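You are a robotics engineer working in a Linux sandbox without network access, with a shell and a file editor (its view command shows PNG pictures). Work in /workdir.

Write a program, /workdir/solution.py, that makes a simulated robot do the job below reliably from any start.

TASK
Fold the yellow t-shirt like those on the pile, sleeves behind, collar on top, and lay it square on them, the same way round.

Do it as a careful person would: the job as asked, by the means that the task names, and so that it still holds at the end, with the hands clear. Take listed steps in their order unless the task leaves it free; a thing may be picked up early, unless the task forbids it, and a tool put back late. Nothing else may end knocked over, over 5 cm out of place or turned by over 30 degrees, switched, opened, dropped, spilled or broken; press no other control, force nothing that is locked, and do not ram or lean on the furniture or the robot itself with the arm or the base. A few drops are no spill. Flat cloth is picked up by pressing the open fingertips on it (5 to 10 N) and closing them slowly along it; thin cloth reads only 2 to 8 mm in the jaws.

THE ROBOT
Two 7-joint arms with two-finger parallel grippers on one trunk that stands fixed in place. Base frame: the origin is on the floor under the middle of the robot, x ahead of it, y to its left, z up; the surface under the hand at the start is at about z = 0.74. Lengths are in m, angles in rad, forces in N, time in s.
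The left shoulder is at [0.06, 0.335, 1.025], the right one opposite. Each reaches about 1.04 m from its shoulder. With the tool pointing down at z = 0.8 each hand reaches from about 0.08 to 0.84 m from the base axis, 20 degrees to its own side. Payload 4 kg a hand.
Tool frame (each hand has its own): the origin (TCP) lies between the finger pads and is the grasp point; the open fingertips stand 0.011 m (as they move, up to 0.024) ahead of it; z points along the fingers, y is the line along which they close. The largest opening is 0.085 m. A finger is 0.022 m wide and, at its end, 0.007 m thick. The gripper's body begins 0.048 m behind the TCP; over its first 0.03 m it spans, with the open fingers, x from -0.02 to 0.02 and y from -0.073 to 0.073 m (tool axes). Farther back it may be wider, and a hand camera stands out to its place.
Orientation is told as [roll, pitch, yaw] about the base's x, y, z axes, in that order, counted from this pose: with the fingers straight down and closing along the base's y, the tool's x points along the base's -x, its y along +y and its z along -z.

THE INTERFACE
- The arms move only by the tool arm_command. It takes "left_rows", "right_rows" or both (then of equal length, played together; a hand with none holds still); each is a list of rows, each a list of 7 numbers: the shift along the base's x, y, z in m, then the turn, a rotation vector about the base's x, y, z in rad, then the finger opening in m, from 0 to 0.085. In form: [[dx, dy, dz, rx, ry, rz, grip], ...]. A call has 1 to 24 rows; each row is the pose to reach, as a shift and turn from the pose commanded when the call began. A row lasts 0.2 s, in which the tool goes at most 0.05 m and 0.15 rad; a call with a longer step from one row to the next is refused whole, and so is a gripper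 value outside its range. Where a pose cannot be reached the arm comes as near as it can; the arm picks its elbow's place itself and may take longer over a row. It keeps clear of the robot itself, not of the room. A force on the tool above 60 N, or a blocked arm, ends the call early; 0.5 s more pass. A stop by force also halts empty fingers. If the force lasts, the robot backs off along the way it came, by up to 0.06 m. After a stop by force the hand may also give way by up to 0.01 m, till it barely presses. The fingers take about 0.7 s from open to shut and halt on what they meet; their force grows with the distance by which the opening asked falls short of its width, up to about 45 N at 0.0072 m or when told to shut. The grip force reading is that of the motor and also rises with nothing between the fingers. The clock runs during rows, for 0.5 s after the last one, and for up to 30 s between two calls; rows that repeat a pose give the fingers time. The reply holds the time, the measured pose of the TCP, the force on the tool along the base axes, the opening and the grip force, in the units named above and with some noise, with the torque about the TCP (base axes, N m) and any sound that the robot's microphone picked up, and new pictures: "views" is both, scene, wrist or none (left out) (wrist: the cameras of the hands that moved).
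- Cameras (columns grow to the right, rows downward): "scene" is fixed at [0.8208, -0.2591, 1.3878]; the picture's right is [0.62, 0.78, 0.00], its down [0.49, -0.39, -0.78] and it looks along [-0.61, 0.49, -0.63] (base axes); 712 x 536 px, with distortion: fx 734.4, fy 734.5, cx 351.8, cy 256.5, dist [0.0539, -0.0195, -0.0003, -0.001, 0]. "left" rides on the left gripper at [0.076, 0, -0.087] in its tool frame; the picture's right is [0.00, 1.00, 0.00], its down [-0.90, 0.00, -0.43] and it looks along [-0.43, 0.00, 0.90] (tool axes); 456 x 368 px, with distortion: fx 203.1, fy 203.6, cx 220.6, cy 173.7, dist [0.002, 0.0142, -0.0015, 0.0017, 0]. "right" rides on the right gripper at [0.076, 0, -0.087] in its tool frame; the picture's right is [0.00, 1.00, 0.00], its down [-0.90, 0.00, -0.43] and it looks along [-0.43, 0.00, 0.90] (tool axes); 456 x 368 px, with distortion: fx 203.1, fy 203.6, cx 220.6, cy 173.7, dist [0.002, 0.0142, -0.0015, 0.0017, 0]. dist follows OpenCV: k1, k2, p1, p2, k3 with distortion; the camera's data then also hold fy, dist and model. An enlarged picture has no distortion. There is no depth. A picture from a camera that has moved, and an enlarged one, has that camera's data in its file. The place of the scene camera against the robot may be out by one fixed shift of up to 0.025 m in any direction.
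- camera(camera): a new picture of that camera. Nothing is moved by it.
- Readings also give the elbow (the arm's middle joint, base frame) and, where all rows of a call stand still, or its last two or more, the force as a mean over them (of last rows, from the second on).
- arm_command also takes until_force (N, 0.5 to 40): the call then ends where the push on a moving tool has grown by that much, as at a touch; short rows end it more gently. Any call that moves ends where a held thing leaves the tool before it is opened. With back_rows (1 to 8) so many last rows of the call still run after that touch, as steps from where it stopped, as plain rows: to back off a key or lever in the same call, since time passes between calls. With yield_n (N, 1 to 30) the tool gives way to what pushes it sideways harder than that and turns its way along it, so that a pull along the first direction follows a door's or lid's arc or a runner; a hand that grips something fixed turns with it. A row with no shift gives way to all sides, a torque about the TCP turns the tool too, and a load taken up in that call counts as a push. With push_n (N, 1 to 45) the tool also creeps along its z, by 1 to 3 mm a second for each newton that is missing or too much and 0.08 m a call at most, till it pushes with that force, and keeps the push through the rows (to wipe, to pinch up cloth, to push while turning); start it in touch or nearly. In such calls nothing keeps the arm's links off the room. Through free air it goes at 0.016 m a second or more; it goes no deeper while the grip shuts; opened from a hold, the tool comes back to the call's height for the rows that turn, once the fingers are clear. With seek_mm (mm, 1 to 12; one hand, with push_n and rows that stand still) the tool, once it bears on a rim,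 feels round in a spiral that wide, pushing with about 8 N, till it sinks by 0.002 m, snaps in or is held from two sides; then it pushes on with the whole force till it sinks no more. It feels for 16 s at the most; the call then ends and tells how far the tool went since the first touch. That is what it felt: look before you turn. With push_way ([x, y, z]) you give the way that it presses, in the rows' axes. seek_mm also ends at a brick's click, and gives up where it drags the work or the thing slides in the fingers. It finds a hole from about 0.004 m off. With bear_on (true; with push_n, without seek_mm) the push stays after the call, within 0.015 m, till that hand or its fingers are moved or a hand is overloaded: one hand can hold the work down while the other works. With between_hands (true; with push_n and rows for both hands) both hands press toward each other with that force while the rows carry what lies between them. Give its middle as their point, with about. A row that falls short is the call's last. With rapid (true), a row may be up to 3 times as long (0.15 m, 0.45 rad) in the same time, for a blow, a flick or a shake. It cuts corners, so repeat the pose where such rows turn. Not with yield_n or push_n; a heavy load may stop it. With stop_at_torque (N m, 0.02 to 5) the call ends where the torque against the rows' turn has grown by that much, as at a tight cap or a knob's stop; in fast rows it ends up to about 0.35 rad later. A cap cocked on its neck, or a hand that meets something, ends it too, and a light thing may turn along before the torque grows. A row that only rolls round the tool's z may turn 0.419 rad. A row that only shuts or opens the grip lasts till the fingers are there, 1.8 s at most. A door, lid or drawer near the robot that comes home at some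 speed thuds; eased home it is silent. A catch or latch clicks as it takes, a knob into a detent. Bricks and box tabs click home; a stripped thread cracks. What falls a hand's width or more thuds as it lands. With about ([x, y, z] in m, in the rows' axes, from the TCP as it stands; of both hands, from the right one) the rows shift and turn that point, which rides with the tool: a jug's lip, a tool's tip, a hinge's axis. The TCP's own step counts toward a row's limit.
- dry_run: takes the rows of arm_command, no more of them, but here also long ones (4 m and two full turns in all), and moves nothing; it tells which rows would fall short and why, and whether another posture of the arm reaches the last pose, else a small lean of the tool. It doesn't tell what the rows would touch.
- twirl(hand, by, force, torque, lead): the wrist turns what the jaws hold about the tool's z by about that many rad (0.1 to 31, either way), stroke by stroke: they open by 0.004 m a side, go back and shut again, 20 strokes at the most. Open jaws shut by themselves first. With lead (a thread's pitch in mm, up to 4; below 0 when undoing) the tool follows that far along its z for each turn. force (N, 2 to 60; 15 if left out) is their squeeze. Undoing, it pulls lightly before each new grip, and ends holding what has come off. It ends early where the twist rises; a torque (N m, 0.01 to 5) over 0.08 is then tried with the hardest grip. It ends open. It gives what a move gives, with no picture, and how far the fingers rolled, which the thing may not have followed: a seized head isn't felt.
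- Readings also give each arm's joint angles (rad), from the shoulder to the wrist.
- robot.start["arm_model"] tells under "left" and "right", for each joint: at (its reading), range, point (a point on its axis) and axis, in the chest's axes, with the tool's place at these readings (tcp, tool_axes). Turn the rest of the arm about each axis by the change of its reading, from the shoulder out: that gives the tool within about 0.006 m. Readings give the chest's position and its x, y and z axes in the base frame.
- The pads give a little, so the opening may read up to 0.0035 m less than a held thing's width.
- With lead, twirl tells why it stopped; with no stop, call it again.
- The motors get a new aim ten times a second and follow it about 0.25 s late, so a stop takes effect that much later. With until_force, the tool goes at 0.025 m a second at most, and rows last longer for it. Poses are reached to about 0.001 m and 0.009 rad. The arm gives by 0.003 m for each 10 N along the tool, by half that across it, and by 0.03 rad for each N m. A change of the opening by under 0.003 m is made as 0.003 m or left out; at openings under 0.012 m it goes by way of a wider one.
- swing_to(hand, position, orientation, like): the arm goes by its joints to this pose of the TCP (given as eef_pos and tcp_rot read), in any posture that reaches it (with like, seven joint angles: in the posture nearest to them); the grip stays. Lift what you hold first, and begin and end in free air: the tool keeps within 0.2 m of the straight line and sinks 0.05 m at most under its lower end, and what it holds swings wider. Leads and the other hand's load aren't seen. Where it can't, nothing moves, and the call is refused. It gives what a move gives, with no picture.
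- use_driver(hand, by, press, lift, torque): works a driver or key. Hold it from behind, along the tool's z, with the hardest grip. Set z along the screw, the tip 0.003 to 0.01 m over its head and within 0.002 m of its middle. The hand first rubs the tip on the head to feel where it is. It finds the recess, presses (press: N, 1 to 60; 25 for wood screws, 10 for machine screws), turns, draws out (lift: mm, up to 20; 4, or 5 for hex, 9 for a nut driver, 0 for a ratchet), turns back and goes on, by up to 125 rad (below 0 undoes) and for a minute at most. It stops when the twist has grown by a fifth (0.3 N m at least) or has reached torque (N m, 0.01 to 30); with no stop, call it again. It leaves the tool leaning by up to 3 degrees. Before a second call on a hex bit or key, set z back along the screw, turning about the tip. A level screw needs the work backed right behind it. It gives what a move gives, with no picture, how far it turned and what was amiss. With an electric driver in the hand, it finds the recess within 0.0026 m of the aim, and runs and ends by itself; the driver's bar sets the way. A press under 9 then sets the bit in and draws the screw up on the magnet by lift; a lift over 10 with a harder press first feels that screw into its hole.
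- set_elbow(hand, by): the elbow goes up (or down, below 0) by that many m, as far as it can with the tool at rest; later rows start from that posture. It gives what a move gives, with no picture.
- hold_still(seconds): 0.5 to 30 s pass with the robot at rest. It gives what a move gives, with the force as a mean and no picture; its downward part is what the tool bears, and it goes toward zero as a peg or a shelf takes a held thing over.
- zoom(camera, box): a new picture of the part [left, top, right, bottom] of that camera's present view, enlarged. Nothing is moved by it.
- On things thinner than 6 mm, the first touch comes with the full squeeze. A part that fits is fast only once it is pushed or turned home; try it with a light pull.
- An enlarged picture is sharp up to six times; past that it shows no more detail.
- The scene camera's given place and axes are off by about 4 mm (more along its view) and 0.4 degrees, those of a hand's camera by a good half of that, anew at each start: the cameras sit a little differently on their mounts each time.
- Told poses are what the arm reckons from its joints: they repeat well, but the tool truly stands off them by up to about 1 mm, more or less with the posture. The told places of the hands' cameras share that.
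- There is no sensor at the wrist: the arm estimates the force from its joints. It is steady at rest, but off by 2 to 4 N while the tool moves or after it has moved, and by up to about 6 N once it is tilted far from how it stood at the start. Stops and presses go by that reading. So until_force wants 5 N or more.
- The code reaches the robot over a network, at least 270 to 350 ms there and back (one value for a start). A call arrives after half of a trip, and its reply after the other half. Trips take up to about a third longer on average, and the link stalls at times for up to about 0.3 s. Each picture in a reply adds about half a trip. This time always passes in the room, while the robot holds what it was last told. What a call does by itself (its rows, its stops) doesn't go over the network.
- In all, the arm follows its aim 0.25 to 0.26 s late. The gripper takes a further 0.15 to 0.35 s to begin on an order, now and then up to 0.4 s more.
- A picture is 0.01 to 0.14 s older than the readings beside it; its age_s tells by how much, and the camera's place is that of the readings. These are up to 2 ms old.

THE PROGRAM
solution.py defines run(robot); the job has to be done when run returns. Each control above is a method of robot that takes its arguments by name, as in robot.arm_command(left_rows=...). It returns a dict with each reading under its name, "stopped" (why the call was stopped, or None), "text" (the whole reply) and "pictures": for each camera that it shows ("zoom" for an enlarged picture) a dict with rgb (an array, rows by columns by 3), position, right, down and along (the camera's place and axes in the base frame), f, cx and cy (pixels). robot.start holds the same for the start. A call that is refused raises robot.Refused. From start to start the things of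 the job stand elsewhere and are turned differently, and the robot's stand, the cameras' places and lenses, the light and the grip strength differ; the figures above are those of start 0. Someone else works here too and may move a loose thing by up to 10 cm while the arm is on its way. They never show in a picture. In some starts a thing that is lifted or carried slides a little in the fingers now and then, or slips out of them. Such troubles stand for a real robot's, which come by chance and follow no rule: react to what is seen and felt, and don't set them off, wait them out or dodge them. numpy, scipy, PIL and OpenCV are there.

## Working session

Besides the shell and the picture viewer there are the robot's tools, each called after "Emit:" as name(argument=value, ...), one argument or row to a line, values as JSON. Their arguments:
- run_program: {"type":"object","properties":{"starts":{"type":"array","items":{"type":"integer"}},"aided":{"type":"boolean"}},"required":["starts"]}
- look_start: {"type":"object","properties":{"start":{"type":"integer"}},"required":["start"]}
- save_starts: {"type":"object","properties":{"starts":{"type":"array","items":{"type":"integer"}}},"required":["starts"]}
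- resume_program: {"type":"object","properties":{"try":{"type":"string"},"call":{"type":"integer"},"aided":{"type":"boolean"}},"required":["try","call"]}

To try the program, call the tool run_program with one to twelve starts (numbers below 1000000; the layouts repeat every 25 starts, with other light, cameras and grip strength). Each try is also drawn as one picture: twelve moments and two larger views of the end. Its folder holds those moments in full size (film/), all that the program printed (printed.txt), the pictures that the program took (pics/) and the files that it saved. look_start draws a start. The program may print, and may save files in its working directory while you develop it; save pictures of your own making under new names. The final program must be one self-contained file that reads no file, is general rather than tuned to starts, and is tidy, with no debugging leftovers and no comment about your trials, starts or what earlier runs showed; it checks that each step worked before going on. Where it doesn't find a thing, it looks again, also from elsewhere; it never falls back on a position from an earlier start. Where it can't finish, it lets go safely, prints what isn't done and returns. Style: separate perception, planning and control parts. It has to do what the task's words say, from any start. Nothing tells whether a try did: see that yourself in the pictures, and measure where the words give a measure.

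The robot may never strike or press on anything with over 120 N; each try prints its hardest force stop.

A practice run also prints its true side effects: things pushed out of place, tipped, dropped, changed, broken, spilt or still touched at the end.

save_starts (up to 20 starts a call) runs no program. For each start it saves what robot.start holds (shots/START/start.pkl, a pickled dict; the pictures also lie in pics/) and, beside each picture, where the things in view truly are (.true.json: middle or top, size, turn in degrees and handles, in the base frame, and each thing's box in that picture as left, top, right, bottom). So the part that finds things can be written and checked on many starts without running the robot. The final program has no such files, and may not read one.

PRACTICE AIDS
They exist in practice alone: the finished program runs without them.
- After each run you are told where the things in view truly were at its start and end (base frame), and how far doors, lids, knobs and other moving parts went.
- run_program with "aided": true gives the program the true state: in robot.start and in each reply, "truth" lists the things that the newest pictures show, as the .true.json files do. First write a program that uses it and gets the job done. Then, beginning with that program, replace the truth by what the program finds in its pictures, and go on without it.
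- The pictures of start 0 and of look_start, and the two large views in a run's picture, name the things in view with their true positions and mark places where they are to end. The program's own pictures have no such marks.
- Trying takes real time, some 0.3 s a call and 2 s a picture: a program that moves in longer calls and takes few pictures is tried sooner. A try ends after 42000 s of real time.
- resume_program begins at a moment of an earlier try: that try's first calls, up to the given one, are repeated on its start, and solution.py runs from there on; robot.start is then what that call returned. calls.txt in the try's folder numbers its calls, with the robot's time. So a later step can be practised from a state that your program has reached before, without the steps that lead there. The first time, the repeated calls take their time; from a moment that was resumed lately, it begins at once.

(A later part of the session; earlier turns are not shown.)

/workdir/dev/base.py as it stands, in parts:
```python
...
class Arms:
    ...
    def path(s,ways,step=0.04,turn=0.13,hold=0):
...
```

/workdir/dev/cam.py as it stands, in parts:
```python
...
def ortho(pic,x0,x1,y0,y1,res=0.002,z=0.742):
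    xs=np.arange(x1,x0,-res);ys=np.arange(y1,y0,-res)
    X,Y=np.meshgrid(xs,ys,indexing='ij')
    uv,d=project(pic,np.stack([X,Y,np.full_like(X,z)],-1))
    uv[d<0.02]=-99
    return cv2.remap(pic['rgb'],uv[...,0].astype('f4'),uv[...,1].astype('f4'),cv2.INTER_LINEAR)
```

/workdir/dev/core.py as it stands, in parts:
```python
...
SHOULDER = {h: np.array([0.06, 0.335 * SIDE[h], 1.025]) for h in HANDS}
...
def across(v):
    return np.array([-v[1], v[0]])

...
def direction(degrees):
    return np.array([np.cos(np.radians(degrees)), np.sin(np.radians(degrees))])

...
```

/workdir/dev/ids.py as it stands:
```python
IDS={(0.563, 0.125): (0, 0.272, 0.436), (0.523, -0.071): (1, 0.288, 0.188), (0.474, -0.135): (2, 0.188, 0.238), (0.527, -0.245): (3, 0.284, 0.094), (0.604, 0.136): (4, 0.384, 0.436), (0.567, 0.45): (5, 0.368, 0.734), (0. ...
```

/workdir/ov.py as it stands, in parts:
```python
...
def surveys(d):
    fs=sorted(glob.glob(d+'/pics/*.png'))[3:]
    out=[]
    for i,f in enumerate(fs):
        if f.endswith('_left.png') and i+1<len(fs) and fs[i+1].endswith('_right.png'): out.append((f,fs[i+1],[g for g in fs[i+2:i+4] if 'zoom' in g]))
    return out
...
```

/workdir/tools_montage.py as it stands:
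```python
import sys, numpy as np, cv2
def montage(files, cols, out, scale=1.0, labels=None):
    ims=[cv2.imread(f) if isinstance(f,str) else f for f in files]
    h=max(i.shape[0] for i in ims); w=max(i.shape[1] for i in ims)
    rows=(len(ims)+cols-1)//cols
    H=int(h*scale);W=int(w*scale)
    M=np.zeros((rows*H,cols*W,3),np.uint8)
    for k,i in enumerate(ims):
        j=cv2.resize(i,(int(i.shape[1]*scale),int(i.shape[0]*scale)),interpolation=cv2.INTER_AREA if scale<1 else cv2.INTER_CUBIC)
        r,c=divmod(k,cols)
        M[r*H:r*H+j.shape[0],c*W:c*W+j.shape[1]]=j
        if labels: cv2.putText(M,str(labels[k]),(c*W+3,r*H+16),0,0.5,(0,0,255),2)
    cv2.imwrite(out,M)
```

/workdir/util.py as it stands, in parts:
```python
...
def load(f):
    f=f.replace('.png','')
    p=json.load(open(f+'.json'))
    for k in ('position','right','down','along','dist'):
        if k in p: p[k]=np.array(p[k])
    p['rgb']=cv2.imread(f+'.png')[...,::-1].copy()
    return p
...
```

```bash
cd /workdir; ls; ls runs; cat mk.sh; cat dev/core.py
```

```text
dev
m.py
mk.sh
mock.py
ov.py
pics
runs
shots
solution.py
start0
tmp
tools_montage.py
util.py
003_start0
004_start0
005_start0
005_start1
005_start10
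005_start13
005_start14
005_start17
005_start19
005_start21
005_start23
005_start7
005_start8
005_start9
006_start0
006_start1
006_start13
006_start14
006_start16
006_start17
006_start19
006_start21
006_start23
006_start24
006_start4
006_start8
cd /workdir; f=""; for n in "$@"; do f="$f dev/$n.py"; done; cat $f > solution.py
import numpy as np
import cv2
from scipy.spatial.transform import Rotation

HANDS = ('left', 'right')
SIDE = {'left': 1, 'right': -1}
SHOULDER = {h: np.array([0.06, 0.335 * SIDE[h], 1.025]) for h in HANDS}
UP = np.array([0.0, 0.0, 1.0])
TABLE_Z = 0.74
def note(*a): pass

def unit(v):
    v = np.asarray(v, float)
    return v / max(np.linalg.norm(v), 1e-9)

def at(xy, z):
    return np.array([xy[0], xy[1], z], float)

def across(v):
    return np.array([-v[1], v[0]])

def heading(v):
    return float(np.degrees(np.arctan2(v[1], v[0])))

def direction(degrees):
    return np.array([np.cos(np.radians(degrees)), np.sin(np.radians(degrees))])

def wrap(degrees):
    return (degrees + 180) % 360 - 180

# ---------------------------------------------------------------- tool poses
FORWARD = np.diag([1.0, -1.0, -1.0])

def tool_axes(turn, tilt=0.0, lean=0.0):
    return Rotation.from_euler('ZXY', [turn, lean, -tilt], degrees=True).as_matrix() @ FORWARD

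def bearing(hand, p):
    return heading(np.asarray(p[:2]) - SHOULDER[hand][:2])

def strain(hand, p, turn, tilt, lean=0.0):
    """Above 1 where a pose is out of the arm's comfortable range."""
    z = tool_axes(turn, tilt, lean)[:, 2]
    w = np.asarray(p) - 0.31 * z - SHOULDER[hand]
    d = np.linalg.norm(w)
    if not 0.26 < d < 0.70:
        return 1 + max(d - 0.70, 0.26 - d) * 10
    a = (0.421 ** 2 - 0.314 ** 2 + d * d) / (2 * d)
    elbow = w / d * a + unit(UP - w * w[2] / d ** 2) * np.sqrt(0.421 ** 2 - a * a)
    bend = np.degrees(np.arccos(np.clip(unit(w - elbow) @ z, -1, 1)))
    return max(bend / 108, d / 0.70)

def least_tilt(hand, p, turn, least=0, most=75, lean=0.0):
    tilts = np.arange(least, most + 1, 3)
    strains = np.array([strain(hand, p, turn, t, lean) for t in tilts])
    return float(tilts[np.argmin(np.maximum(strains, 1))])

def tip_drop(tilt, opening):
    ahead = 0.024 - 0.93 * (0.0572 - np.sqrt(0.0572 ** 2 - (opening / 2 - 0.005) ** 2))
    return ahead * np.cos(np.radians(tilt)) + 0.011 * abs(np.sin(np.radians(tilt)))

def pose(p, turn, tilt=0.0, lean=0.0, grip=np.nan):
    return np.array([*p, turn, tilt, lean, grip], float)

class Arms:
    def __init__(self, robot):
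        self.robot = robot
        self.state = robot.start
        self.grip = {h: 0.085 for h in HANDS}

    def axes(self, hand):
        return Rotation.from_euler('xyz', self.state[hand + '_tcp_rot']).as_matrix() @ np.diag([-1.0, 1, -1])

    def pose(self, hand):
        turn, lean, tilt = Rotation.from_matrix(self.axes(hand) @ FORWARD).as_euler('ZXY', degrees=True)
        return pose(self.state[hand + '_eef_pos'], turn, -tilt, lean, self.grip[hand])

    def turn_cameras_forward(self):
        rows = {h + '_rows': [[0, 0, 0, 0, 0, SIDE[h] * np.pi * k / 8, 0.085] for k in range(1, 9)] for h in HANDS}
        self.state = self.robot.arm_command(**rows)

    def track(self, ways, step=0.047, swing=7.5):
        now = {h: self.pose(h) for h in HANDS if any(h in w for w in ways)}
        out = {h: [] for h in now}
        for way in ways:
            goal = {h: np.where(np.isnan(way.get(h, p)), p, way.get(h, p)) for h, p in now.items()}
            count = way.get('rows', 1)
            for h in now:
                d = goal[h] - now[h]
                count = max(count, np.linalg.norm(d[:3]) / way.get('step', step),
                            np.hypot(abs(d[3]) + abs(d[5]) * 0.5, np.hypot(d[4], d[5])) / swing)
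            count = int(np.ceil(count))
            for h in now:
                out[h] += [now[h] + (goal[h] - now[h]) * k / count for k in range(1, count + 1)]
            now = goal
        return out

    def rows(self, hand, poses):
        origin, axes = self.pose(hand)[:3], self.axes(hand)
        return [[*map(float, p[:3] - origin), *map(float, Rotation.from_matrix(tool_axes(*p[3:6]) @ axes.T).as_rotvec()),
                 float(np.clip(p[6], 0, 0.085))] for p in poses]

    def move(self, *ways, step=0.047, swing=7.5, **options):
        track = self.track(ways, step, swing)
        count = len(next(iter(track.values())))
        for first in range(0, count, 24):
            rows = {h + '_rows': self.rows(h, t[first:first + 24]) for h, t in track.items()}
            self.state = self.robot.arm_command(**rows, **options)
            for h, t in track.items():
                self.grip[h] = t[first:first + 24][-1][6]
            miss = max(np.linalg.norm(self.pose(h)[:3] - t[first:first + 24][-1][:3]) for h, t in track.items())
            if self.state['stopped'] or miss > 0.02:
                return False
        return True

    def tension(self):
        line = unit(self.pose('right')[:3] - self.pose('left')[:3])
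        return float((np.array(self.state['left_wrist_force']) - self.state['right_wrist_force']) @ line / 2)

# ---------------------------------------------------------------- perception
CELL = 0.002
X_RANGE, Y_RANGE = (0.10, 1.20), (-1.20, 0.90)

def project(picture, points):
    d = np.asarray(points, float) - picture['position']
    depth = np.maximum(d @ picture['along'], 1e-3)
    x, y = d @ picture['right'] / depth, d @ picture['down'] / depth
    slope = y
    if 'dist' in picture:
        k1, k2, p1, p2, k3 = picture['dist']
        r2 = np.minimum(x * x + y * y, 3.0)
        g = 1 + r2 * (k1 + r2 * (k2 + r2 * k3))
        x, y = x * g + 2 * p1 * x * y + p2 * (r2 + 2 * x * x), y * g + p1 * (r2 + 2 * y * y) + 2 * p2 * x * y
    return picture['cx'] + picture['f'] * x, picture['cy'] + picture.get('fy', picture['f']) * y, slope

def cell_to_xy(rc):
    return np.array([X_RANGE[1], Y_RANGE[1]]) - np.asarray(rc, float) * CELL

def xy_to_cell(xy):
    return (np.array([X_RANGE[1], Y_RANGE[1]]) - np.asarray(xy, float)) / CELL

SHAPE = (round((X_RANGE[1] - X_RANGE[0]) / CELL), round((Y_RANGE[1] - Y_RANGE[0]) / CELL))
GRID = cell_to_xy(np.moveaxis(np.indices(SHAPE), 0, -1))

def top_view(picture, z):
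    u, v, slope = project(picture, np.dstack([GRID, np.full(SHAPE, z)]))
    rgb = cv2.remap(picture['rgb'], u.astype('f4'), v.astype('f4'), cv2.INTER_LINEAR).astype('f4')
    h, w = picture['rgb'].shape[:2]
    seen = (u > 1) & (u < w - 2) & (v > 1) & (v < h - 2)
    fingers = (slope > 0.12) & (rgb.max(-1) < 75) | (slope > 0.12) & (np.ptp(rgb, axis=-1) < 0.2 * rgb.max(-1)) | (slope > 0.6)
    return rgb, seen & (cv2.dilate(fingers.astype('u1'), np.ones((7, 7))) == 0)

def yellowness(rgb):
    return (np.minimum(rgb[..., 0], rgb[..., 1]) - rgb[..., 2]) / (rgb.max(-1) + 10)

def blueness(rgb):
    return np.minimum(rgb[..., 2] - rgb[..., 1], (rgb[..., 2] - rgb[..., 0]) / 2) / (rgb.max(-1) + 10)

def cloth_mask(pictures, z):
    yes, no = np.zeros(SHAPE, bool), np.zeros(SHAPE, bool)
    for picture in pictures:
        rgb, seen = top_view(picture, z)
        yellow = yellowness(rgb) > 0.25
        yes |= seen & yellow
        no |= seen & ~yellow
    return cv2.morphologyEx((yes & ~no).astype('u1'), cv2.MORPH_OPEN, np.ones((3, 3)))

def blobs(mask, least=0.01):
    found = cv2.findContours(mask, cv2.RETR_EXTERNAL, cv2.CHAIN_APPROX_NONE)[0]
    return [cell_to_xy(c[:, 0, ::-1]) for c in found if cv2.contourArea(c) * CELL ** 2 > least]
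```

```bash
cd /workdir; cat dev/e3.py; cat dev/rec.py; head -c 600 dev/ids.py; cat mock.py; cat ov.py; cat util.py
```

```text
def view_pose(hand, xy, z=1.24, least=9):
    p = at(xy, z)
    return pose(p, 0, least_tilt(hand, p, 0, least), 0, 0.085)

def pinch_pose(hand, xy, closing, opening, z=0.742, prefer=None, least=0):
    best = None
    for turn in (closing + 90, closing - 90):
        turn = bearing(hand, xy) + wrap(turn - bearing(hand, xy))
        for dev in range(-80, 81, 5):
            t = turn + dev
            if abs(t - bearing(hand, xy)) > 115: continue
            tilt = least_tilt(hand, at(xy, 0.76), t, least if prefer is None or direction(t) @ prefer > 0 else -least, 51)
            s = strain(hand, at(xy, 0.76), t, tilt)
            cost = abs(dev) + max(tilt, 0) + 1000 * max(s - 1, 0) + 0.1 * abs(t - bearing(hand, xy)) + (0 if prefer is None else 40 * (1 - direction(t) @ prefer))
            if best is None or cost < best[0]: best = (cost, t, tilt)
    _, t, tilt = best
    s, c = np.sin(np.radians(tilt)), np.cos(np.radians(tilt))
    back = (0.022 * s - 0.011 * c * min(tilt / 15, 1)) if tilt > 0 else 0
    return pose(at(np.asarray(xy) - direction(t) * back, z + tip_drop(tilt, opening)), t, tilt, 0, opening)

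def shifted(p, d, grip=None):
    q = p.copy(); q[:3] += d
    if grip is not None: q[6] = grip
    return q

def pinch(A, P, style):
    A.move({h: shifted(p, [0, 0, 0.16]) for h, p in P.items()})
    ways = [{h: shifted(p, [0, 0, 0.015]) for h, p in P.items()}, {**P, 'rows': 2}]
    if style == 0:
        A.move(*ways)
        A.move({h: shifted(A.pose(h), 0, 0.0) for h in P})
    elif style == 1:
        A.move(*ways, {**{h: shifted(p, [0, 0, 0.001], 0.0) for h, p in P.items()}, 'rows': 4}, {**{h: shifted(p, [0, 0, 0.004], 0.0) for h, p in P.items()}, 'rows': 4})
    else:
        A.move(*ways, {h: shifted(p, [0, 0, 0.0003], 0.0) for h, p in P.items()}, {**{h: shifted(p, [0, 0, 0.003], 0.0) for h, p in P.items()}, 'rows': 6})

def pair(c, half, z, least=0, grip=0.0):
    o = {}
    for h in HANDS:
        p = at([c[0], c[1] + SIDE[h] * half], z)
        turn = 0.6 * bearing(h, p)
        o[h] = pose(p, turn, least_tilt(h, p, turn, least), 0, grip)
    return o

def release(A, away, hands=HANDS):
    P = {h: A.pose(h) for h in hands}
    A.move({h: shifted(p, [0, 0, 0.001], 0.04) for h, p in P.items()}, {**{h: shifted(p, [0, 0, 0.004], 0.04) for h, p in P.items()}, 'rows': 4},
           {h: shifted(p, at(away[h], 0.04), 0.04) for h, p in P.items()}, {h: shifted(p, at(away[h], 0.15), 0.04) for h, p in P.items()})

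def survey(A, robot, front, yc, zoom=True):
    ways = {'left': view_pose('left', [front + 0.19, yc + 0.13]), 'right': view_pose('right', [front + 0.27, yc - 0.13])}
    if not A.move(ways): A.move(ways)
    pics = [robot.camera(camera=h)['pictures'][h] for h in HANDS]
    if zoom:
        robot.zoom(camera='left', box=[145, 10, 385, 204]); robot.zoom(camera='right', box=[55, 20, 295, 214])
    return pics

def run(robot):
    A = Arms(robot)
    t = robot.shirt(); c = np.array(t['centre'])
    sid, front, left = IDS[tuple(t['centre'][:2])]
    k = STARTS.index(sid)
    rule = k % 2; style = k % 3; closing2 = [0, 45, 90][k // 4]; lay2 = ['away', 'toward'][k // 2 % 2]; w2 = [0.045, 0.03][k % 2]
    print(sid, 'rule', rule, 'style', style, 'closing2', closing2, lay2, w2)
    front = max(front, 0.235)
    A.turn_cameras_forward()
    A.move({'left': view_pose('left', [c[0] - 0.05, c[1] + 0.13]), 'right': view_pose('right', [c[0] - 0.05, c[1] - 0.13])})
    pics = [robot.camera(camera=h)['pictures'][h] for h in HANDS]
    robot.zoom(camera='left', box=[200, 40, 330, 150]); robot.zoom(camera='right', box=[110, 40, 240, 150])
    B = blobs(cloth_mask(pics, 0.748))
    heap = min(B, key=lambda b: np.linalg.norm(b.mean(0) - c[:2]))
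    yc = float(np.clip(0, left - 0.38, left - 0.29))
    if rule == 0:
        tips = {'right': np.array(t['own_corners'][2][:2]), 'left': np.array(t['own_corners'][3][:2])}
        tips = {h: p - unit(p - c[:2]) * 0.008 for h, p in tips.items()}
    else:
        tips = {h: heap[heap[:, 1] * SIDE[h] > (heap[:, 1] * SIDE[h]).max() - 0.006].mean(0) - [0, SIDE[h] * 0.014] for h in HANDS}
    note('tips', tips)
    line = unit(tips['left'] - tips['right'])
    P = {h: pinch_pose(h, tips[h], heading(line) + 90, 0.045, prefer=line * SIDE[h], least=-12) for h in HANDS}
    note('P', P['left'], P['right'])
    pinch(A, P, style)
    top = [front + 0.36, yc]
    A.move({h: shifted(p, [0, 0, 0.06], 0.0) for h, p in P.items()}, pair(top, 0.15, 1.10, 9))
    A.move(pair(top, 0.26, 1.10, 9), until_force=5)
    half = np.linalg.norm(A.pose('left')[:3] - A.pose('right')[:3]) / 2
    note('half', half, 'tension', A.tension())
    half -= max(A.tension() - 2, 0) / 600
    A.move(pair(top, half, 1.04, 6), pair([front + 0.11, yc], half, 0.80), pair([front + 0.07, yc], half - 0.012, 0.785))
    release(A, {h: [0, 0] for h in HANDS})
    survey(A, robot, front, yc)
    t = robot.shirt()
    hem = sorted([np.array(p[:2]) for p in t['own_corners'][:2]], key=lambda p: -p[1])
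    width = np.linalg.norm(hem[0] - hem[1]); print('open', t['lies_open'], 'hem', round(width, 3))
    if width < 0.2: return
    line = unit(hem[0] - hem[1]); inward = across(line) * np.sign(across(line) @ (np.array(t['centre'][:2]) - hem[0]))
    tips = {h: p - line * SIDE[h] * 0.015 + inward * 0.015 for h, p in zip(HANDS, hem)}
    P = {h: pinch_pose(h, tips[h], heading(line) + closing2 * SIDE[h], w2) for h in HANDS}
    note('P', P['left'], P['right'])
    pinch(A, P, style)
    x0 = max(front + 0.16, 0.50) if lay2 == 'away' else front + 0.50
    A.move({h: shifted(p, [0, 0, 0.06], 0.0) for h, p in P.items()}, pair([x0, yc], 0.145, 1.30, 15))
    robot.camera(camera='scene')
    A.move(pair([x0, yc], 0.20, 1.30, 15), until_force=5)
    half = np.linalg.norm(A.pose('left')[:3] - A.pose('right')[:3]) / 2
    note('half', half, 'tension', A.tension())
    half -= max(A.tension() - 2, 0) / 600
    if lay2 == 'away':
        A.move(pair([front + 0.10, yc], half, 1.12), pair([front + 0.50, yc], half, 0.82), pair([front + 0.54, yc], half - 0.004, 0.775))
    else:
        A.move(pair([x0, yc], half, 1.22, 15), pair([front + 0.11, yc], half, 0.82), pair([front + 0.06, yc], half - 0.004, 0.775))
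    release(A, {h: [0.02 if lay2 == 'away' else -0.02, 0] for h in HANDS})
    survey(A, robot, front, yc)
    print('open', robot.shirt()['lies_open'])
STARTS=[0,8,14,17,21,23,13,1,19,24,16,4]

# ---- practice harness (not part of the final program)
import time as _time, pickle as _pickle, traceback as _tb
class Recorder:
    def __init__(s,robot):
        s._r=robot; s.start=robot.start; s.Refused=robot.Refused; s.t0=_time.time(); s.n=0; s.calls=[]
        s.f=open('log.txt','w'); s.truth=robot.start.get('truth'); s.clock=0
    def note(s,*a):
        s.f.write('## '+' '.join(str(np.round(x,3).tolist()) if isinstance(x,(np.ndarray,float)) else str(x) for x in a)+'\n'); s.f.flush()
    def shirt(s):
        return next((t for t in s.truth or [] if t['name']=='yellow t-shirt'),None)
    def __getattr__(s,name):
        def call(**k):
            r=getattr(s._r,name)(**k); s.n+=1
            if r.get('truth') and any(t['name']=='yellow t-shirt' for t in r['truth']): s.truth=r['truth']
            s.clock=r.get('clock',s.clock)
            s.calls.append((name,k,{a:b for a,b in r.items() if a!='pictures'},_time.time()-s.t0))
            o={a:(len(b) if a.endswith('rows') else b) for a,b in k.items() if a!='views'}
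            s.f.write(f"{s.n} [{_time.time()-s.t0:.0f}s {r.get('clock')}] {name} {o}\n")
            if name not in ('camera','zoom','dry_run'):
                for h in ('left','right'):
                    s.f.write(f"   {h[0]} {r[h+'_eef_pos']} {np.round(np.degrees(r[h+'_tcp_rot'])).astype(int).tolist()} F{r[h+'_wrist_force']} o{r[h+'_opening']} {r[h+'_gripper_force']} q{np.round(r[h+'_joint angles'],1).tolist()}\n")
            if name not in ('camera','zoom'):
                for l in r['text'].split('\n'):
                    if not l.startswith(('left_','right_','clock','chest')) and 'joints allow' not in l: s.f.write('   ! '+l+'\n')
            t=s.shirt()
            if t and name not in ('dry_run','zoom'): s.f.write(f"   T {t.get('own_corners')} n{t.get('neck')} open{t.get('lies_open')} top{t.get('top_z')}\n")
            s.f.flush()
            return r
        return call
_run=run
def run(robot):
    global note
    rec=Recorder(robot); note=rec.note
    try: _run(rec)
    except Exception:
        rec.f.write(_tb.format_exc()); print(_tb.format_exc()[-400:])
    rec.f.close(); _pickle.dump(rec.calls,open('calls.pkl','wb'))
IDS={(0.563, 0.125): (0, 0.272, 0.436), (0.523, -0.071): (1, 0.288, 0.188), (0.474, -0.135): (2, 0.188, 0.238), (0.527, -0.245): (3, 0.284, 0.094), (0.604, 0.136): (4, 0.384, 0.436), (0.567, 0.45): (5, 0.368, 0.734), (0.621, -0.036): (6, 0.386, 0.34), (0.398, -0.117): (7, 0.234, 0.19), (0.43, 0.047): (8, 0.18, 0.336), (0.532, -0.112): (9, 0.276, 0.19), (0.46, -0.139): (10, 0.184, 0.24), (0.485, -0.164): (11, 0.24, 0.188), (0.608, -0.041): (12, 0.388, 0.34), (0.473, -0.043): (13, 0.186, 0.242), (0.45, 0.037): (14, 0.162, 0.336), (0.412, -0.17): (15, 0.224, 0.188), (0.562, -0.183): (16, 0.336, 0"""Kinematics-free stand-in for the robot: checks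 row limits and counts robot time."""
import pickle,json,sys,numpy as np,copy
from scipy.spatial.transform import Rotation as Rot
D=np.diag([-1.,1,-1])
class Mock:
    class Refused(Exception): pass
    def __init__(s,i):
        st=pickle.load(open(f'/workdir/shots/{i}/start.pkl','rb'))
        if 'pictures' not in st: st['pictures']={c:st.pop(c) for c in ('scene','left','right')}
        st['truth']=json.load(open(f'/workdir/shots/{i}/pics/000_left.true.json'))['things']
        s.start=st; s.st=copy.copy(st)
    def arm_command(s,left_rows=None,right_rows=None,views='none',rapid=False,**o):
        st=copy.copy(s.st); n=0
        for h,rows in (('left',left_rows),('right',right_rows)):
            if not rows: continue
            r=np.array([[0]*7]+rows); n=len(rows); assert n<=24
            k=3 if rapid else 1
            assert np.linalg.norm(np.diff(r[:,:3],axis=0),axis=1).max()<=0.05*k+1e-9,'step'
            Q=Rot.from_rotvec(r[:,3:6]); assert (Q[1:]*Q[:-1].inv()).magnitude().max()<=(0.15*k if r[:,:5].any() else 0.419)+1e-9,'turn'
            assert r[:,6].min()>=0 and r[:,6].max()<=0.085
            st[h+'_eef_pos']=np.round(np.array(st[h+'_eef_pos'])+r[-1,:3],4).tolist()
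            st[h+'_tcp_rot']=(Q[-1]*Rot.from_euler('xyz',st[h+'_tcp_rot'])).as_euler('xyz').tolist()
            st[h+'_opening']=max(r[-1,6],0.004)
        st['clock']=round(st['clock']+0.2*n+0.9,1); s.st=st; return st
    def hold_still(s,seconds): return s.st
    def camera(s,camera): return s.st
    def zoom(s,camera,box): return {**s.st,'pictures':{'zoom':s.st['pictures'][camera]}}
if __name__=='__main__':
    import solution
    import os; os.chdir('/workdir/tmp')
    for i in sys.argv[1:]:
        solution.run(Mock(int(i))); os.system(f'cp log.txt mock{i}.txt')
"""ov.py run [starts]: top views of every survey (pairs of raw hand pictures)"""
import sys
from util import *
def surveys(d):
    fs=sorted(glob.glob(d+'/pics/*.png'))[3:]
    out=[]
    for i,f in enumerate(fs):
        if f.endswith('_left.png') and i+1<len(fs) and fs[i+1].endswith('_right.png'): out.append((f,fs[i+1],[g for g in fs[i+2:i+4] if 'zoom' in g]))
    return out
def merged(files,x0,x1,y0,y1,res,z=0.744):
    im=None
    for f in files:
        p=load(f); o=ortho(p,x0,x1,y0,y1,res,z)
        if im is None: im=o
        else:
            m=cv2.erode((o.max(-1)>70).astype('u1'),np.ones((5,5)))>0; im[m]=o[m]
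    return im[...,::-1].copy()
if __name__=='__main__':
    ims=[];lab=[]
    for d in sorted(glob.glob(f'runs/{sys.argv[1]}_*'),key=lambda d:int(d.split('start')[1])):
        if len(sys.argv)>2 and d.split('start')[1] not in sys.argv[2:]: continue
        for k,(l,r,z) in enumerate(surveys(d)[1:]):
            c=(load(l)['position']+load(r)['position'])/2
            ims.append(merged([r,l]+z[::-1],c[0]-0.36,c[0]+0.32,c[1]-0.34,c[1]+0.34,0.0019)); lab.append(d.split('start')[1]+f'/{k}')
    montage(ims,min(5,len(ims)),'tmp/a.png',1.0,lab)
import json,glob,os,pickle,numpy as np,cv2
exec(open('/workdir/dev/cam.py').read())
from tools_montage import montage
def load(f):
    f=f.replace('.png','')
    p=json.load(open(f+'.json'))
    for k in ('position','right','down','along','dist'):
        if k in p: p[k]=np.array(p[k])
    p['rgb']=cv2.imread(f+'.png')[...,::-1].copy()
    return p
def run_dir(n): return glob.glob(f'/workdir/runs/{int(n):03d}_*')[0]
```

View /workdir/start0/pics/000_scene.png

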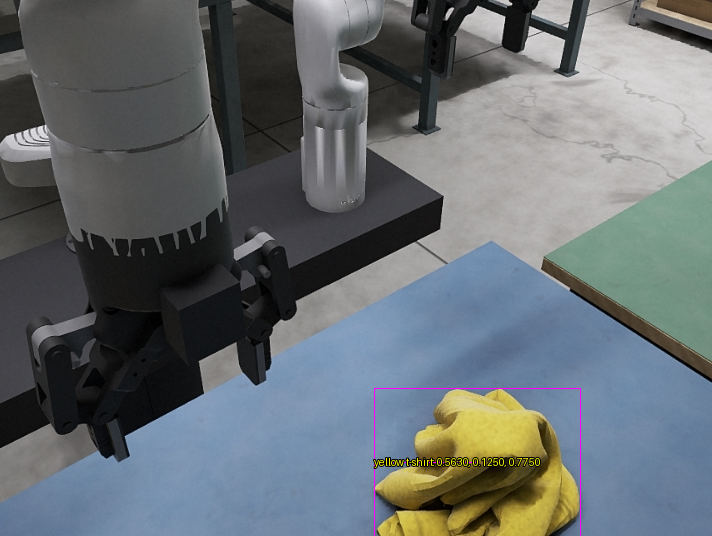

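```bash
cd /workdir; python ov.py 006; python ov.py 005; cp tmp/a.png tmp/b.png; python ov.py 006; cat dev/cam.py; cat m.py; ls runs/006_start0/pics
```

```text
def project(pic,P):
    d=np.asarray(P,float)-pic['position']
    z=d@pic['along']; zz=np.maximum(z,1e-3)
    x=d@pic['right']/zz; y=d@pic['down']/zz
    if 'dist' in pic:
        k1,k2,p1,p2,k3=pic['dist']; r2=np.minimum(x*x+y*y,3.0)
        g=1+r2*(k1+r2*(k2+r2*k3))
        x,y=x*g+2*p1*x*y+p2*(r2+2*x*x),y*g+p1*(r2+2*y*y)+2*p2*x*y
    return np.stack([pic['cx']+pic['f']*x,pic['cy']+pic.get('fy',pic['f'])*y],-1),z
def ortho(pic,x0,x1,y0,y1,res=0.002,z=0.742):
    xs=np.arange(x1,x0,-res);ys=np.arange(y1,y0,-res)
    X,Y=np.meshgrid(xs,ys,indexing='ij')
    uv,d=project(pic,np.stack([X,Y,np.full_like(X,z)],-1))
    uv[d<0.02]=-99
    return cv2.remap(pic['rgb'],uv[...,0].astype('f4'),uv[...,1].astype('f4'),cv2.INTER_LINEAR)
import sys,glob,os
from tools_montage import *
# m.py run [first last] [cols scale]
r=glob.glob(f'runs/{sys.argv[1]}*')[0]
fs=sorted(glob.glob(r+'/pics/*.png'))
a=int(sys.argv[2]) if len(sys.argv)>2 else 1; b=int(sys.argv[3]) if len(sys.argv)>3 else 999
fs=[f for f in fs if a<=int(os.path.basename(f)[:3])<=b]
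ims=[cv2.imread(f) for f in fs]
ims=[cv2.resize(i,(456,343),interpolation=cv2.INTER_AREA) if i.shape[1]>500 else i for i in ims]
montage(ims,int(sys.argv[4]) if len(sys.argv)>4 else min(4,len(ims)),'tmp/a.png',float(sys.argv[5]) if len(sys.argv)>5 else 1.0,[os.path.basename(f)[:-4] for f in fs])
000_left.json
000_left.png
000_right.json
000_right.png
000_scene.json
000_scene.png
004_left.json
004_left.png
005_right.json
005_right.png
006_zoom.json
006_zoom.png
007_zoom.json
007_zoom.png
020_left.json
020_left.png
021_right.json
021_right.png
022_zoom.json
022_zoom.png
023_zoom.json
023_zoom.png
030_scene.json
030_scene.png
037_left.json
037_left.png
038_right.json
038_right.png
039_zoom.json
039_zoom.png
040_zoom.json
040_zoom.pngTraceback (most recent call last):
  File "/workdir/ov.py", line 25, in <module>
    montage(ims,min(5,len(ims)),'tmp/a.png',1.0,lab)
    ~~~~~~~^^^^^^^^^^^^^^^^^^^^^^^^^^^^^^^^^^^^^^^^^
  File "/workdir/tools_montage.py", line 4, in montage
    h=max(i.shape[0] for i in ims); w=max(i.shape[1] for i in ims)
ValueError: max() iterable argument is empty
```

View /workdir/tmp/a.png

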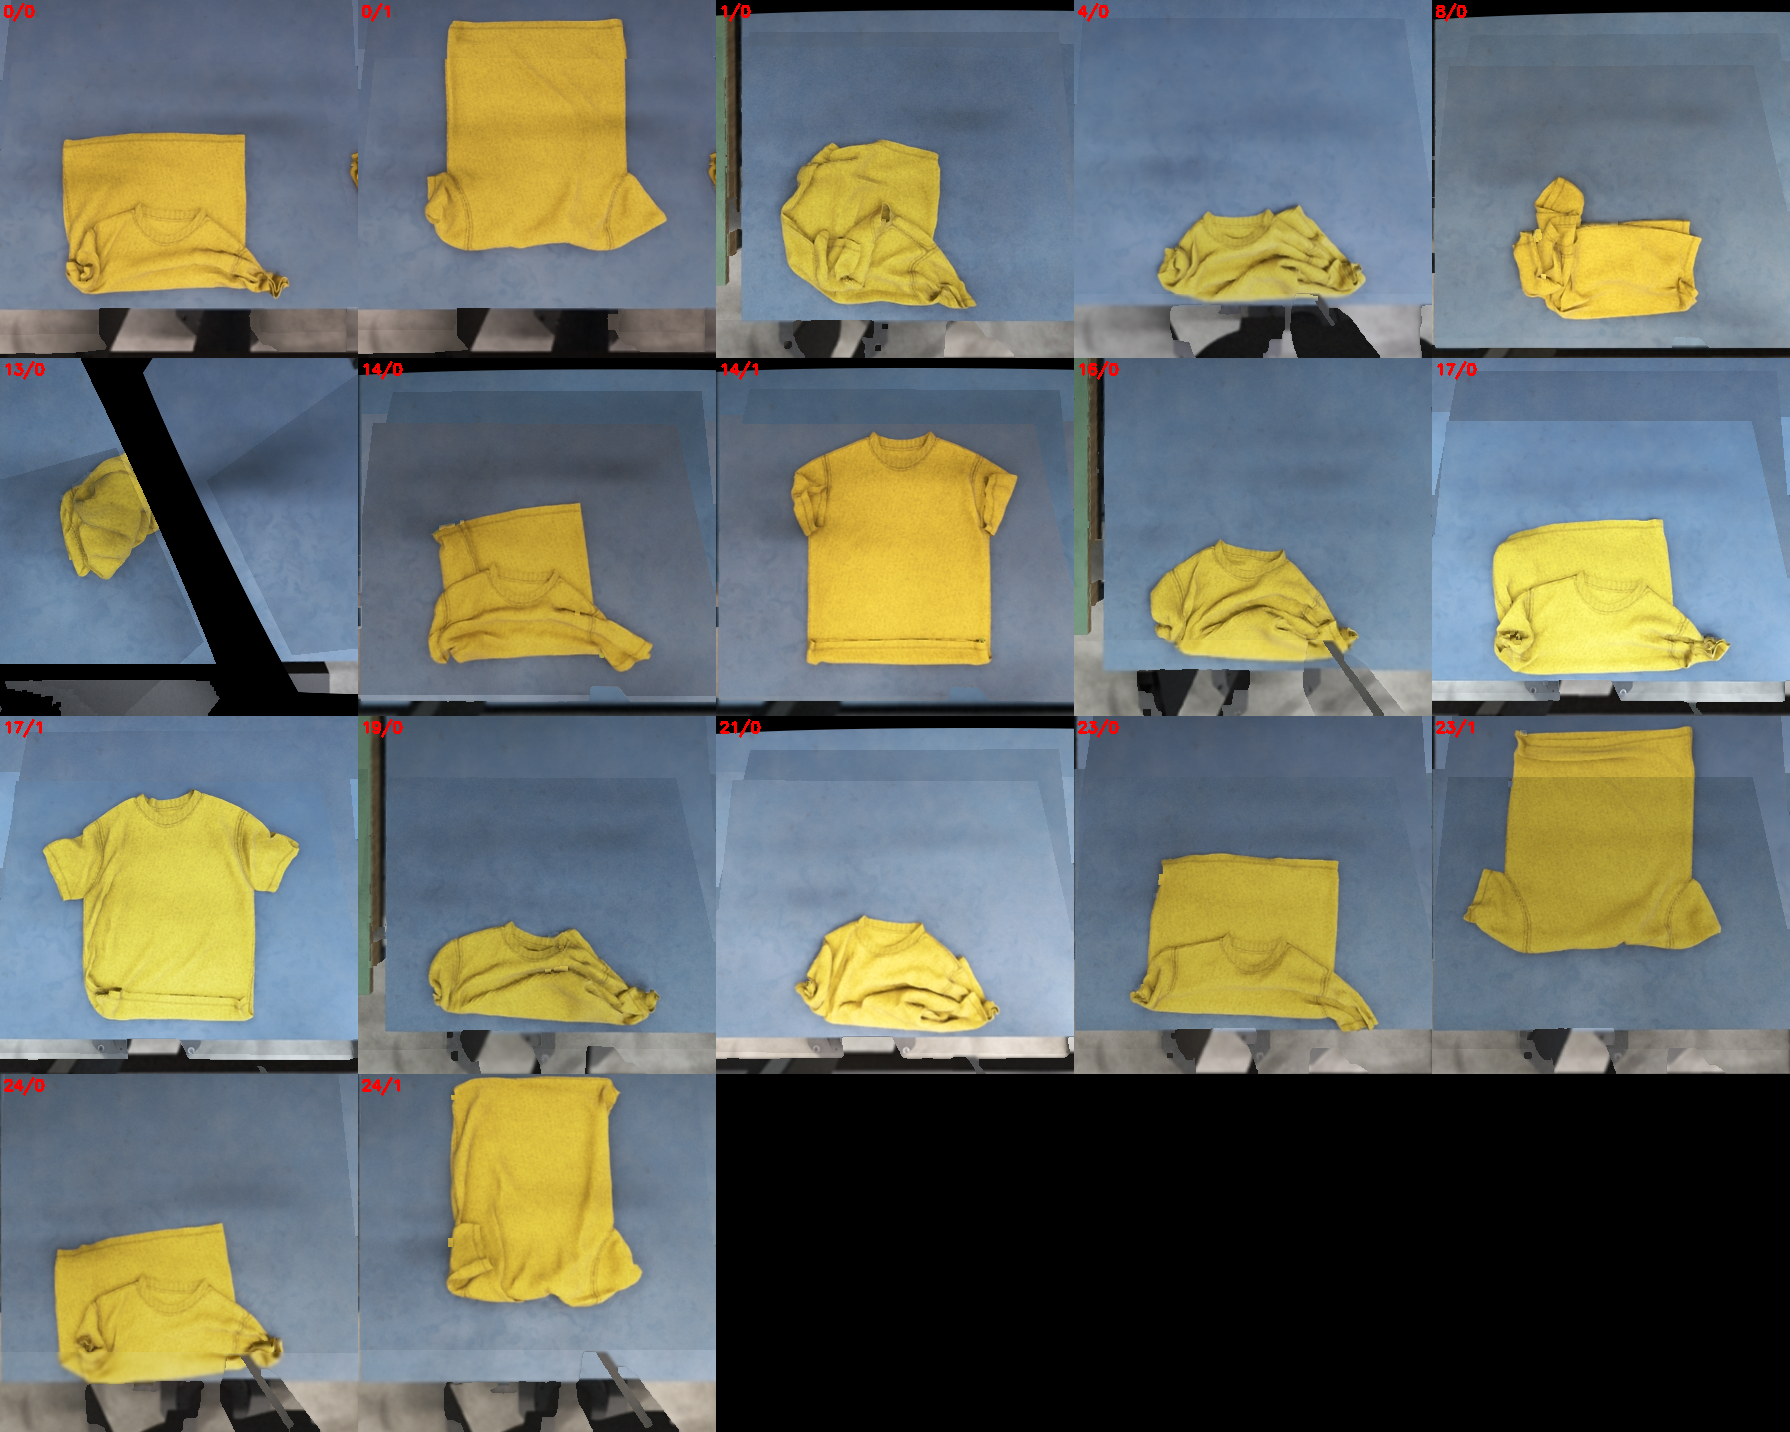

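```bash
cd /workdir; cat > tmp/pl.py <<'E'
import json,glob,numpy as np
exec(open('dev/core.py').read()); exec(open('dev/ids.py').read())
I={v[0]:(k,v) for k,v in IDS.items()}
for i in range(25):
    th={}
    for f in glob.glob(f'shots/{i}/pics/*.true.json'):
        for t in json.load(open(f))['things']: th[t['name']]=t
    p=[t for n,t in th.items() if 'pile' in n or 'fold' in n]
    if i==0: print(th)
    (hx,hy),(_,front,left)=I[i]
    if not p: print(i,front,left,hx,hy,'no pile',list(th)); continue
    t=p[0]; c=np.array((t.get('centre') or t.get('top'))[:2]); yaw=t.get('yaw_deg',t.get('yaw',t.get('turn_deg')))
    f=direction(yaw+90); l=across(f)
    o=[np.linalg.norm(c+f*a*0.115+l*0.09-SHOULDER['left'][:2]) for a in (-1,1)]
    r=[np.linalg.norm(c+f*a*0.115-l*0.09-SHOULDER['right'][:2]) for a in (-1,1)]
    print(i,front,left,'heap',hx,hy,'pile',c,yaw+90,'L near/far',np.round(o,2),'R',np.round(r,2))
E
python tmp/pl.py
```

```text
{'yellow t-shirt': {'name': 'yellow t-shirt', 'centre': [0.563, 0.125, 0.775], 'corners': [[0.463, 0.193, 0.744], [0.537, 0.014, 0.751], [0.649, 0.035, 0.741], [0.606, 0.207, 0.747]], 'top_z': 0.871, 'own_corners': [[0.49, 0.157, 0.742], [0.569, 0.148, 0.742], [0.546, 0.025, 0.741], [0.532, 0.213, 0.743]], 'lies_open': 0.18, 'neck': [0.633, 0.045, 0.742], 'box': [131, 142, 220, 227]}, 'folded yellow t-shirt': {'name': 'folded yellow t-shirt', 'centre': [0.514, -0.395, 0.75], 'size': [0.215, 0.244, 0.021], 'yaw': -69.0, 'tilt': 0, 'foot_top_z': [0.738, 0.762], 'box': [-23, 142, 24, 208]}}
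0 0.272 0.436 heap 0.563 0.125 pile [ 0.514 -0.395] 21.0 L near/far [0.76 0.8 ] R [0.42 0.6 ]
1 0.288 0.188 0.523 -0.071 no pile ['yellow t-shirt']
2 0.188 0.238 heap 0.474 -0.135 pile [ 0.436 -0.617] -16.0 L near/far [0.88 1.03] R [0.41 0.61]
3 0.284 0.094 0.527 -0.245 no pile ['yellow t-shirt']
4 0.384 0.436 0.604 0.136 no pile ['yellow t-shirt']
5 0.368 0.734 heap 0.567 0.45 pile [ 0.688 -0.141] -8.0 L near/far [0.64 0.86] R [0.52 0.73]
6 0.386 0.34 0.621 -0.036 no pile ['yellow t-shirt']
7 0.234 0.19 heap 0.398 -0.117 pile [ 0.536 -0.659] 14.0 L near/far [1.   1.05] R [0.58 0.72]
8 0.18 0.336 0.43 0.047 no pile ['yellow t-shirt']
9 0.276 0.19 0.532 -0.112 no pile ['yellow t-shirt']
10 0.184 0.24 heap 0.46 -0.139 pile [ 0.417 -0.588] 30.0 L near/far [0.93 0.89] R [0.49 0.57]
11 0.24 0.188 heap 0.485 -0.164 pile [ 0.465 -0.65 ] 9.0 L near/far [0.96 1.01] R [0.52 0.66]
12 0.388 0.34 0.608 -0.041 no pile ['yellow t-shirt']
13 0.186 0.242 heap 0.473 -0.043 pile [ 0.523 -0.74 ] 28.0 L near/far [1.1  1.08] R [0.67 0.74]
14 0.162 0.336 0.45 0.037 no pile ['yellow t-shirt']
15 0.224 0.188 heap 0.412 -0.17 pile [ 0.527 -0.616] 15.0 L near/far [0.95 1.  ] R [0.55 0.69]
16 0.336 0.194 0.562 -0.183 no pile ['yellow t-shirt']
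17 0.24 0.392 0.479 0.072 no pile ['yellow t-shirt']
18 0.334 0.142 0.621 -0.224 no pile ['yellow t-shirt']
19 0.282 0.288 0.544 -0.084 no pile ['yellow t-shirt']
20 0.234 0.234 heap 0.483 -0.147 pile [ 0.565 -0.583] -10.0 L near/far [0.91 1.06] R [0.49 0.7 ]
21 0.234 0.392 0.494 0.033 no pile ['yellow t-shirt']
22 0.346 0.288 heap 0.598 -0.093 pile [ 0.656 -0.55 ] 3.0 L near/far [0.93 1.06] R [0.58 0.78]
23 0.28 0.34 heap 0.516 -0.032 pile [ 0.592 -0.526] 26.0 L near/far [0.92 0.94] R [0.57 0.71]
24 0.384 0.338 heap 0.623 0.055 pile [ 0.57  -0.505] 0.0 L near/far [0.85 0.98] R [0.47 0.68]
```

```bash
cd /workdir; cat > tmp/hp.py <<'E'
import sys; sys.path.insert(0,'/workdir')
from util import *
from ov import surveys
ims=[];lab=[]
for s in (0,1,4,8,14,16,17,19,21,23):
    d=f'runs/006_start{s}'
    calls=pickle.load(open(d+'/calls.pkl','rb'))
    t=[t for t in calls[2][2]['truth'] if t['name']=='yellow t-shirt'][0]
    l,r,z=surveys(d)[0]; c=t['centre']
    x0,x1,y0,y1,res=c[0]-0.16,c[0]+0.16,c[1]-0.16,c[1]+0.16,0.001
    a=ortho(load(l),x0,x1,y0,y1,res,0.745)[...,::-1].copy(); b=ortho(load(r),x0,x1,y0,y1,res,0.745)[...,::-1].copy()
    im=np.hstack([a[:,:160],b[:,160:]])
    P=lambda p:(int((y1-p[1])/res),int((x1-p[0])/res))
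    for k,p in enumerate(t['own_corners']+[t['neck']]): cv2.circle(im,P(p),3,(0,0,255),-1); cv2.putText(im,['h0','h1','s0','s1','n'][k],P(p),0,0.5,(0,0,255),1)
    import re
    tips=[l for l in open(d+'/log.txt') if l.startswith('## tips')][0]
    for m in re.findall(r'array\(\[(.*?)\]\)',tips): cv2.circle(im,P([float(x) for x in m.split(',')]),4,(255,0,0),2)
    ims.append(im); lab.append(str(s))
montage(ims,5,'tmp/a.png',1.0,lab)
E
python tmp/hp.py; cat runs/005_start0/log.txt | cut -c1-220 | head -70
```

```text
cat: runs/005_start0/log.txt: No such file or directory
```

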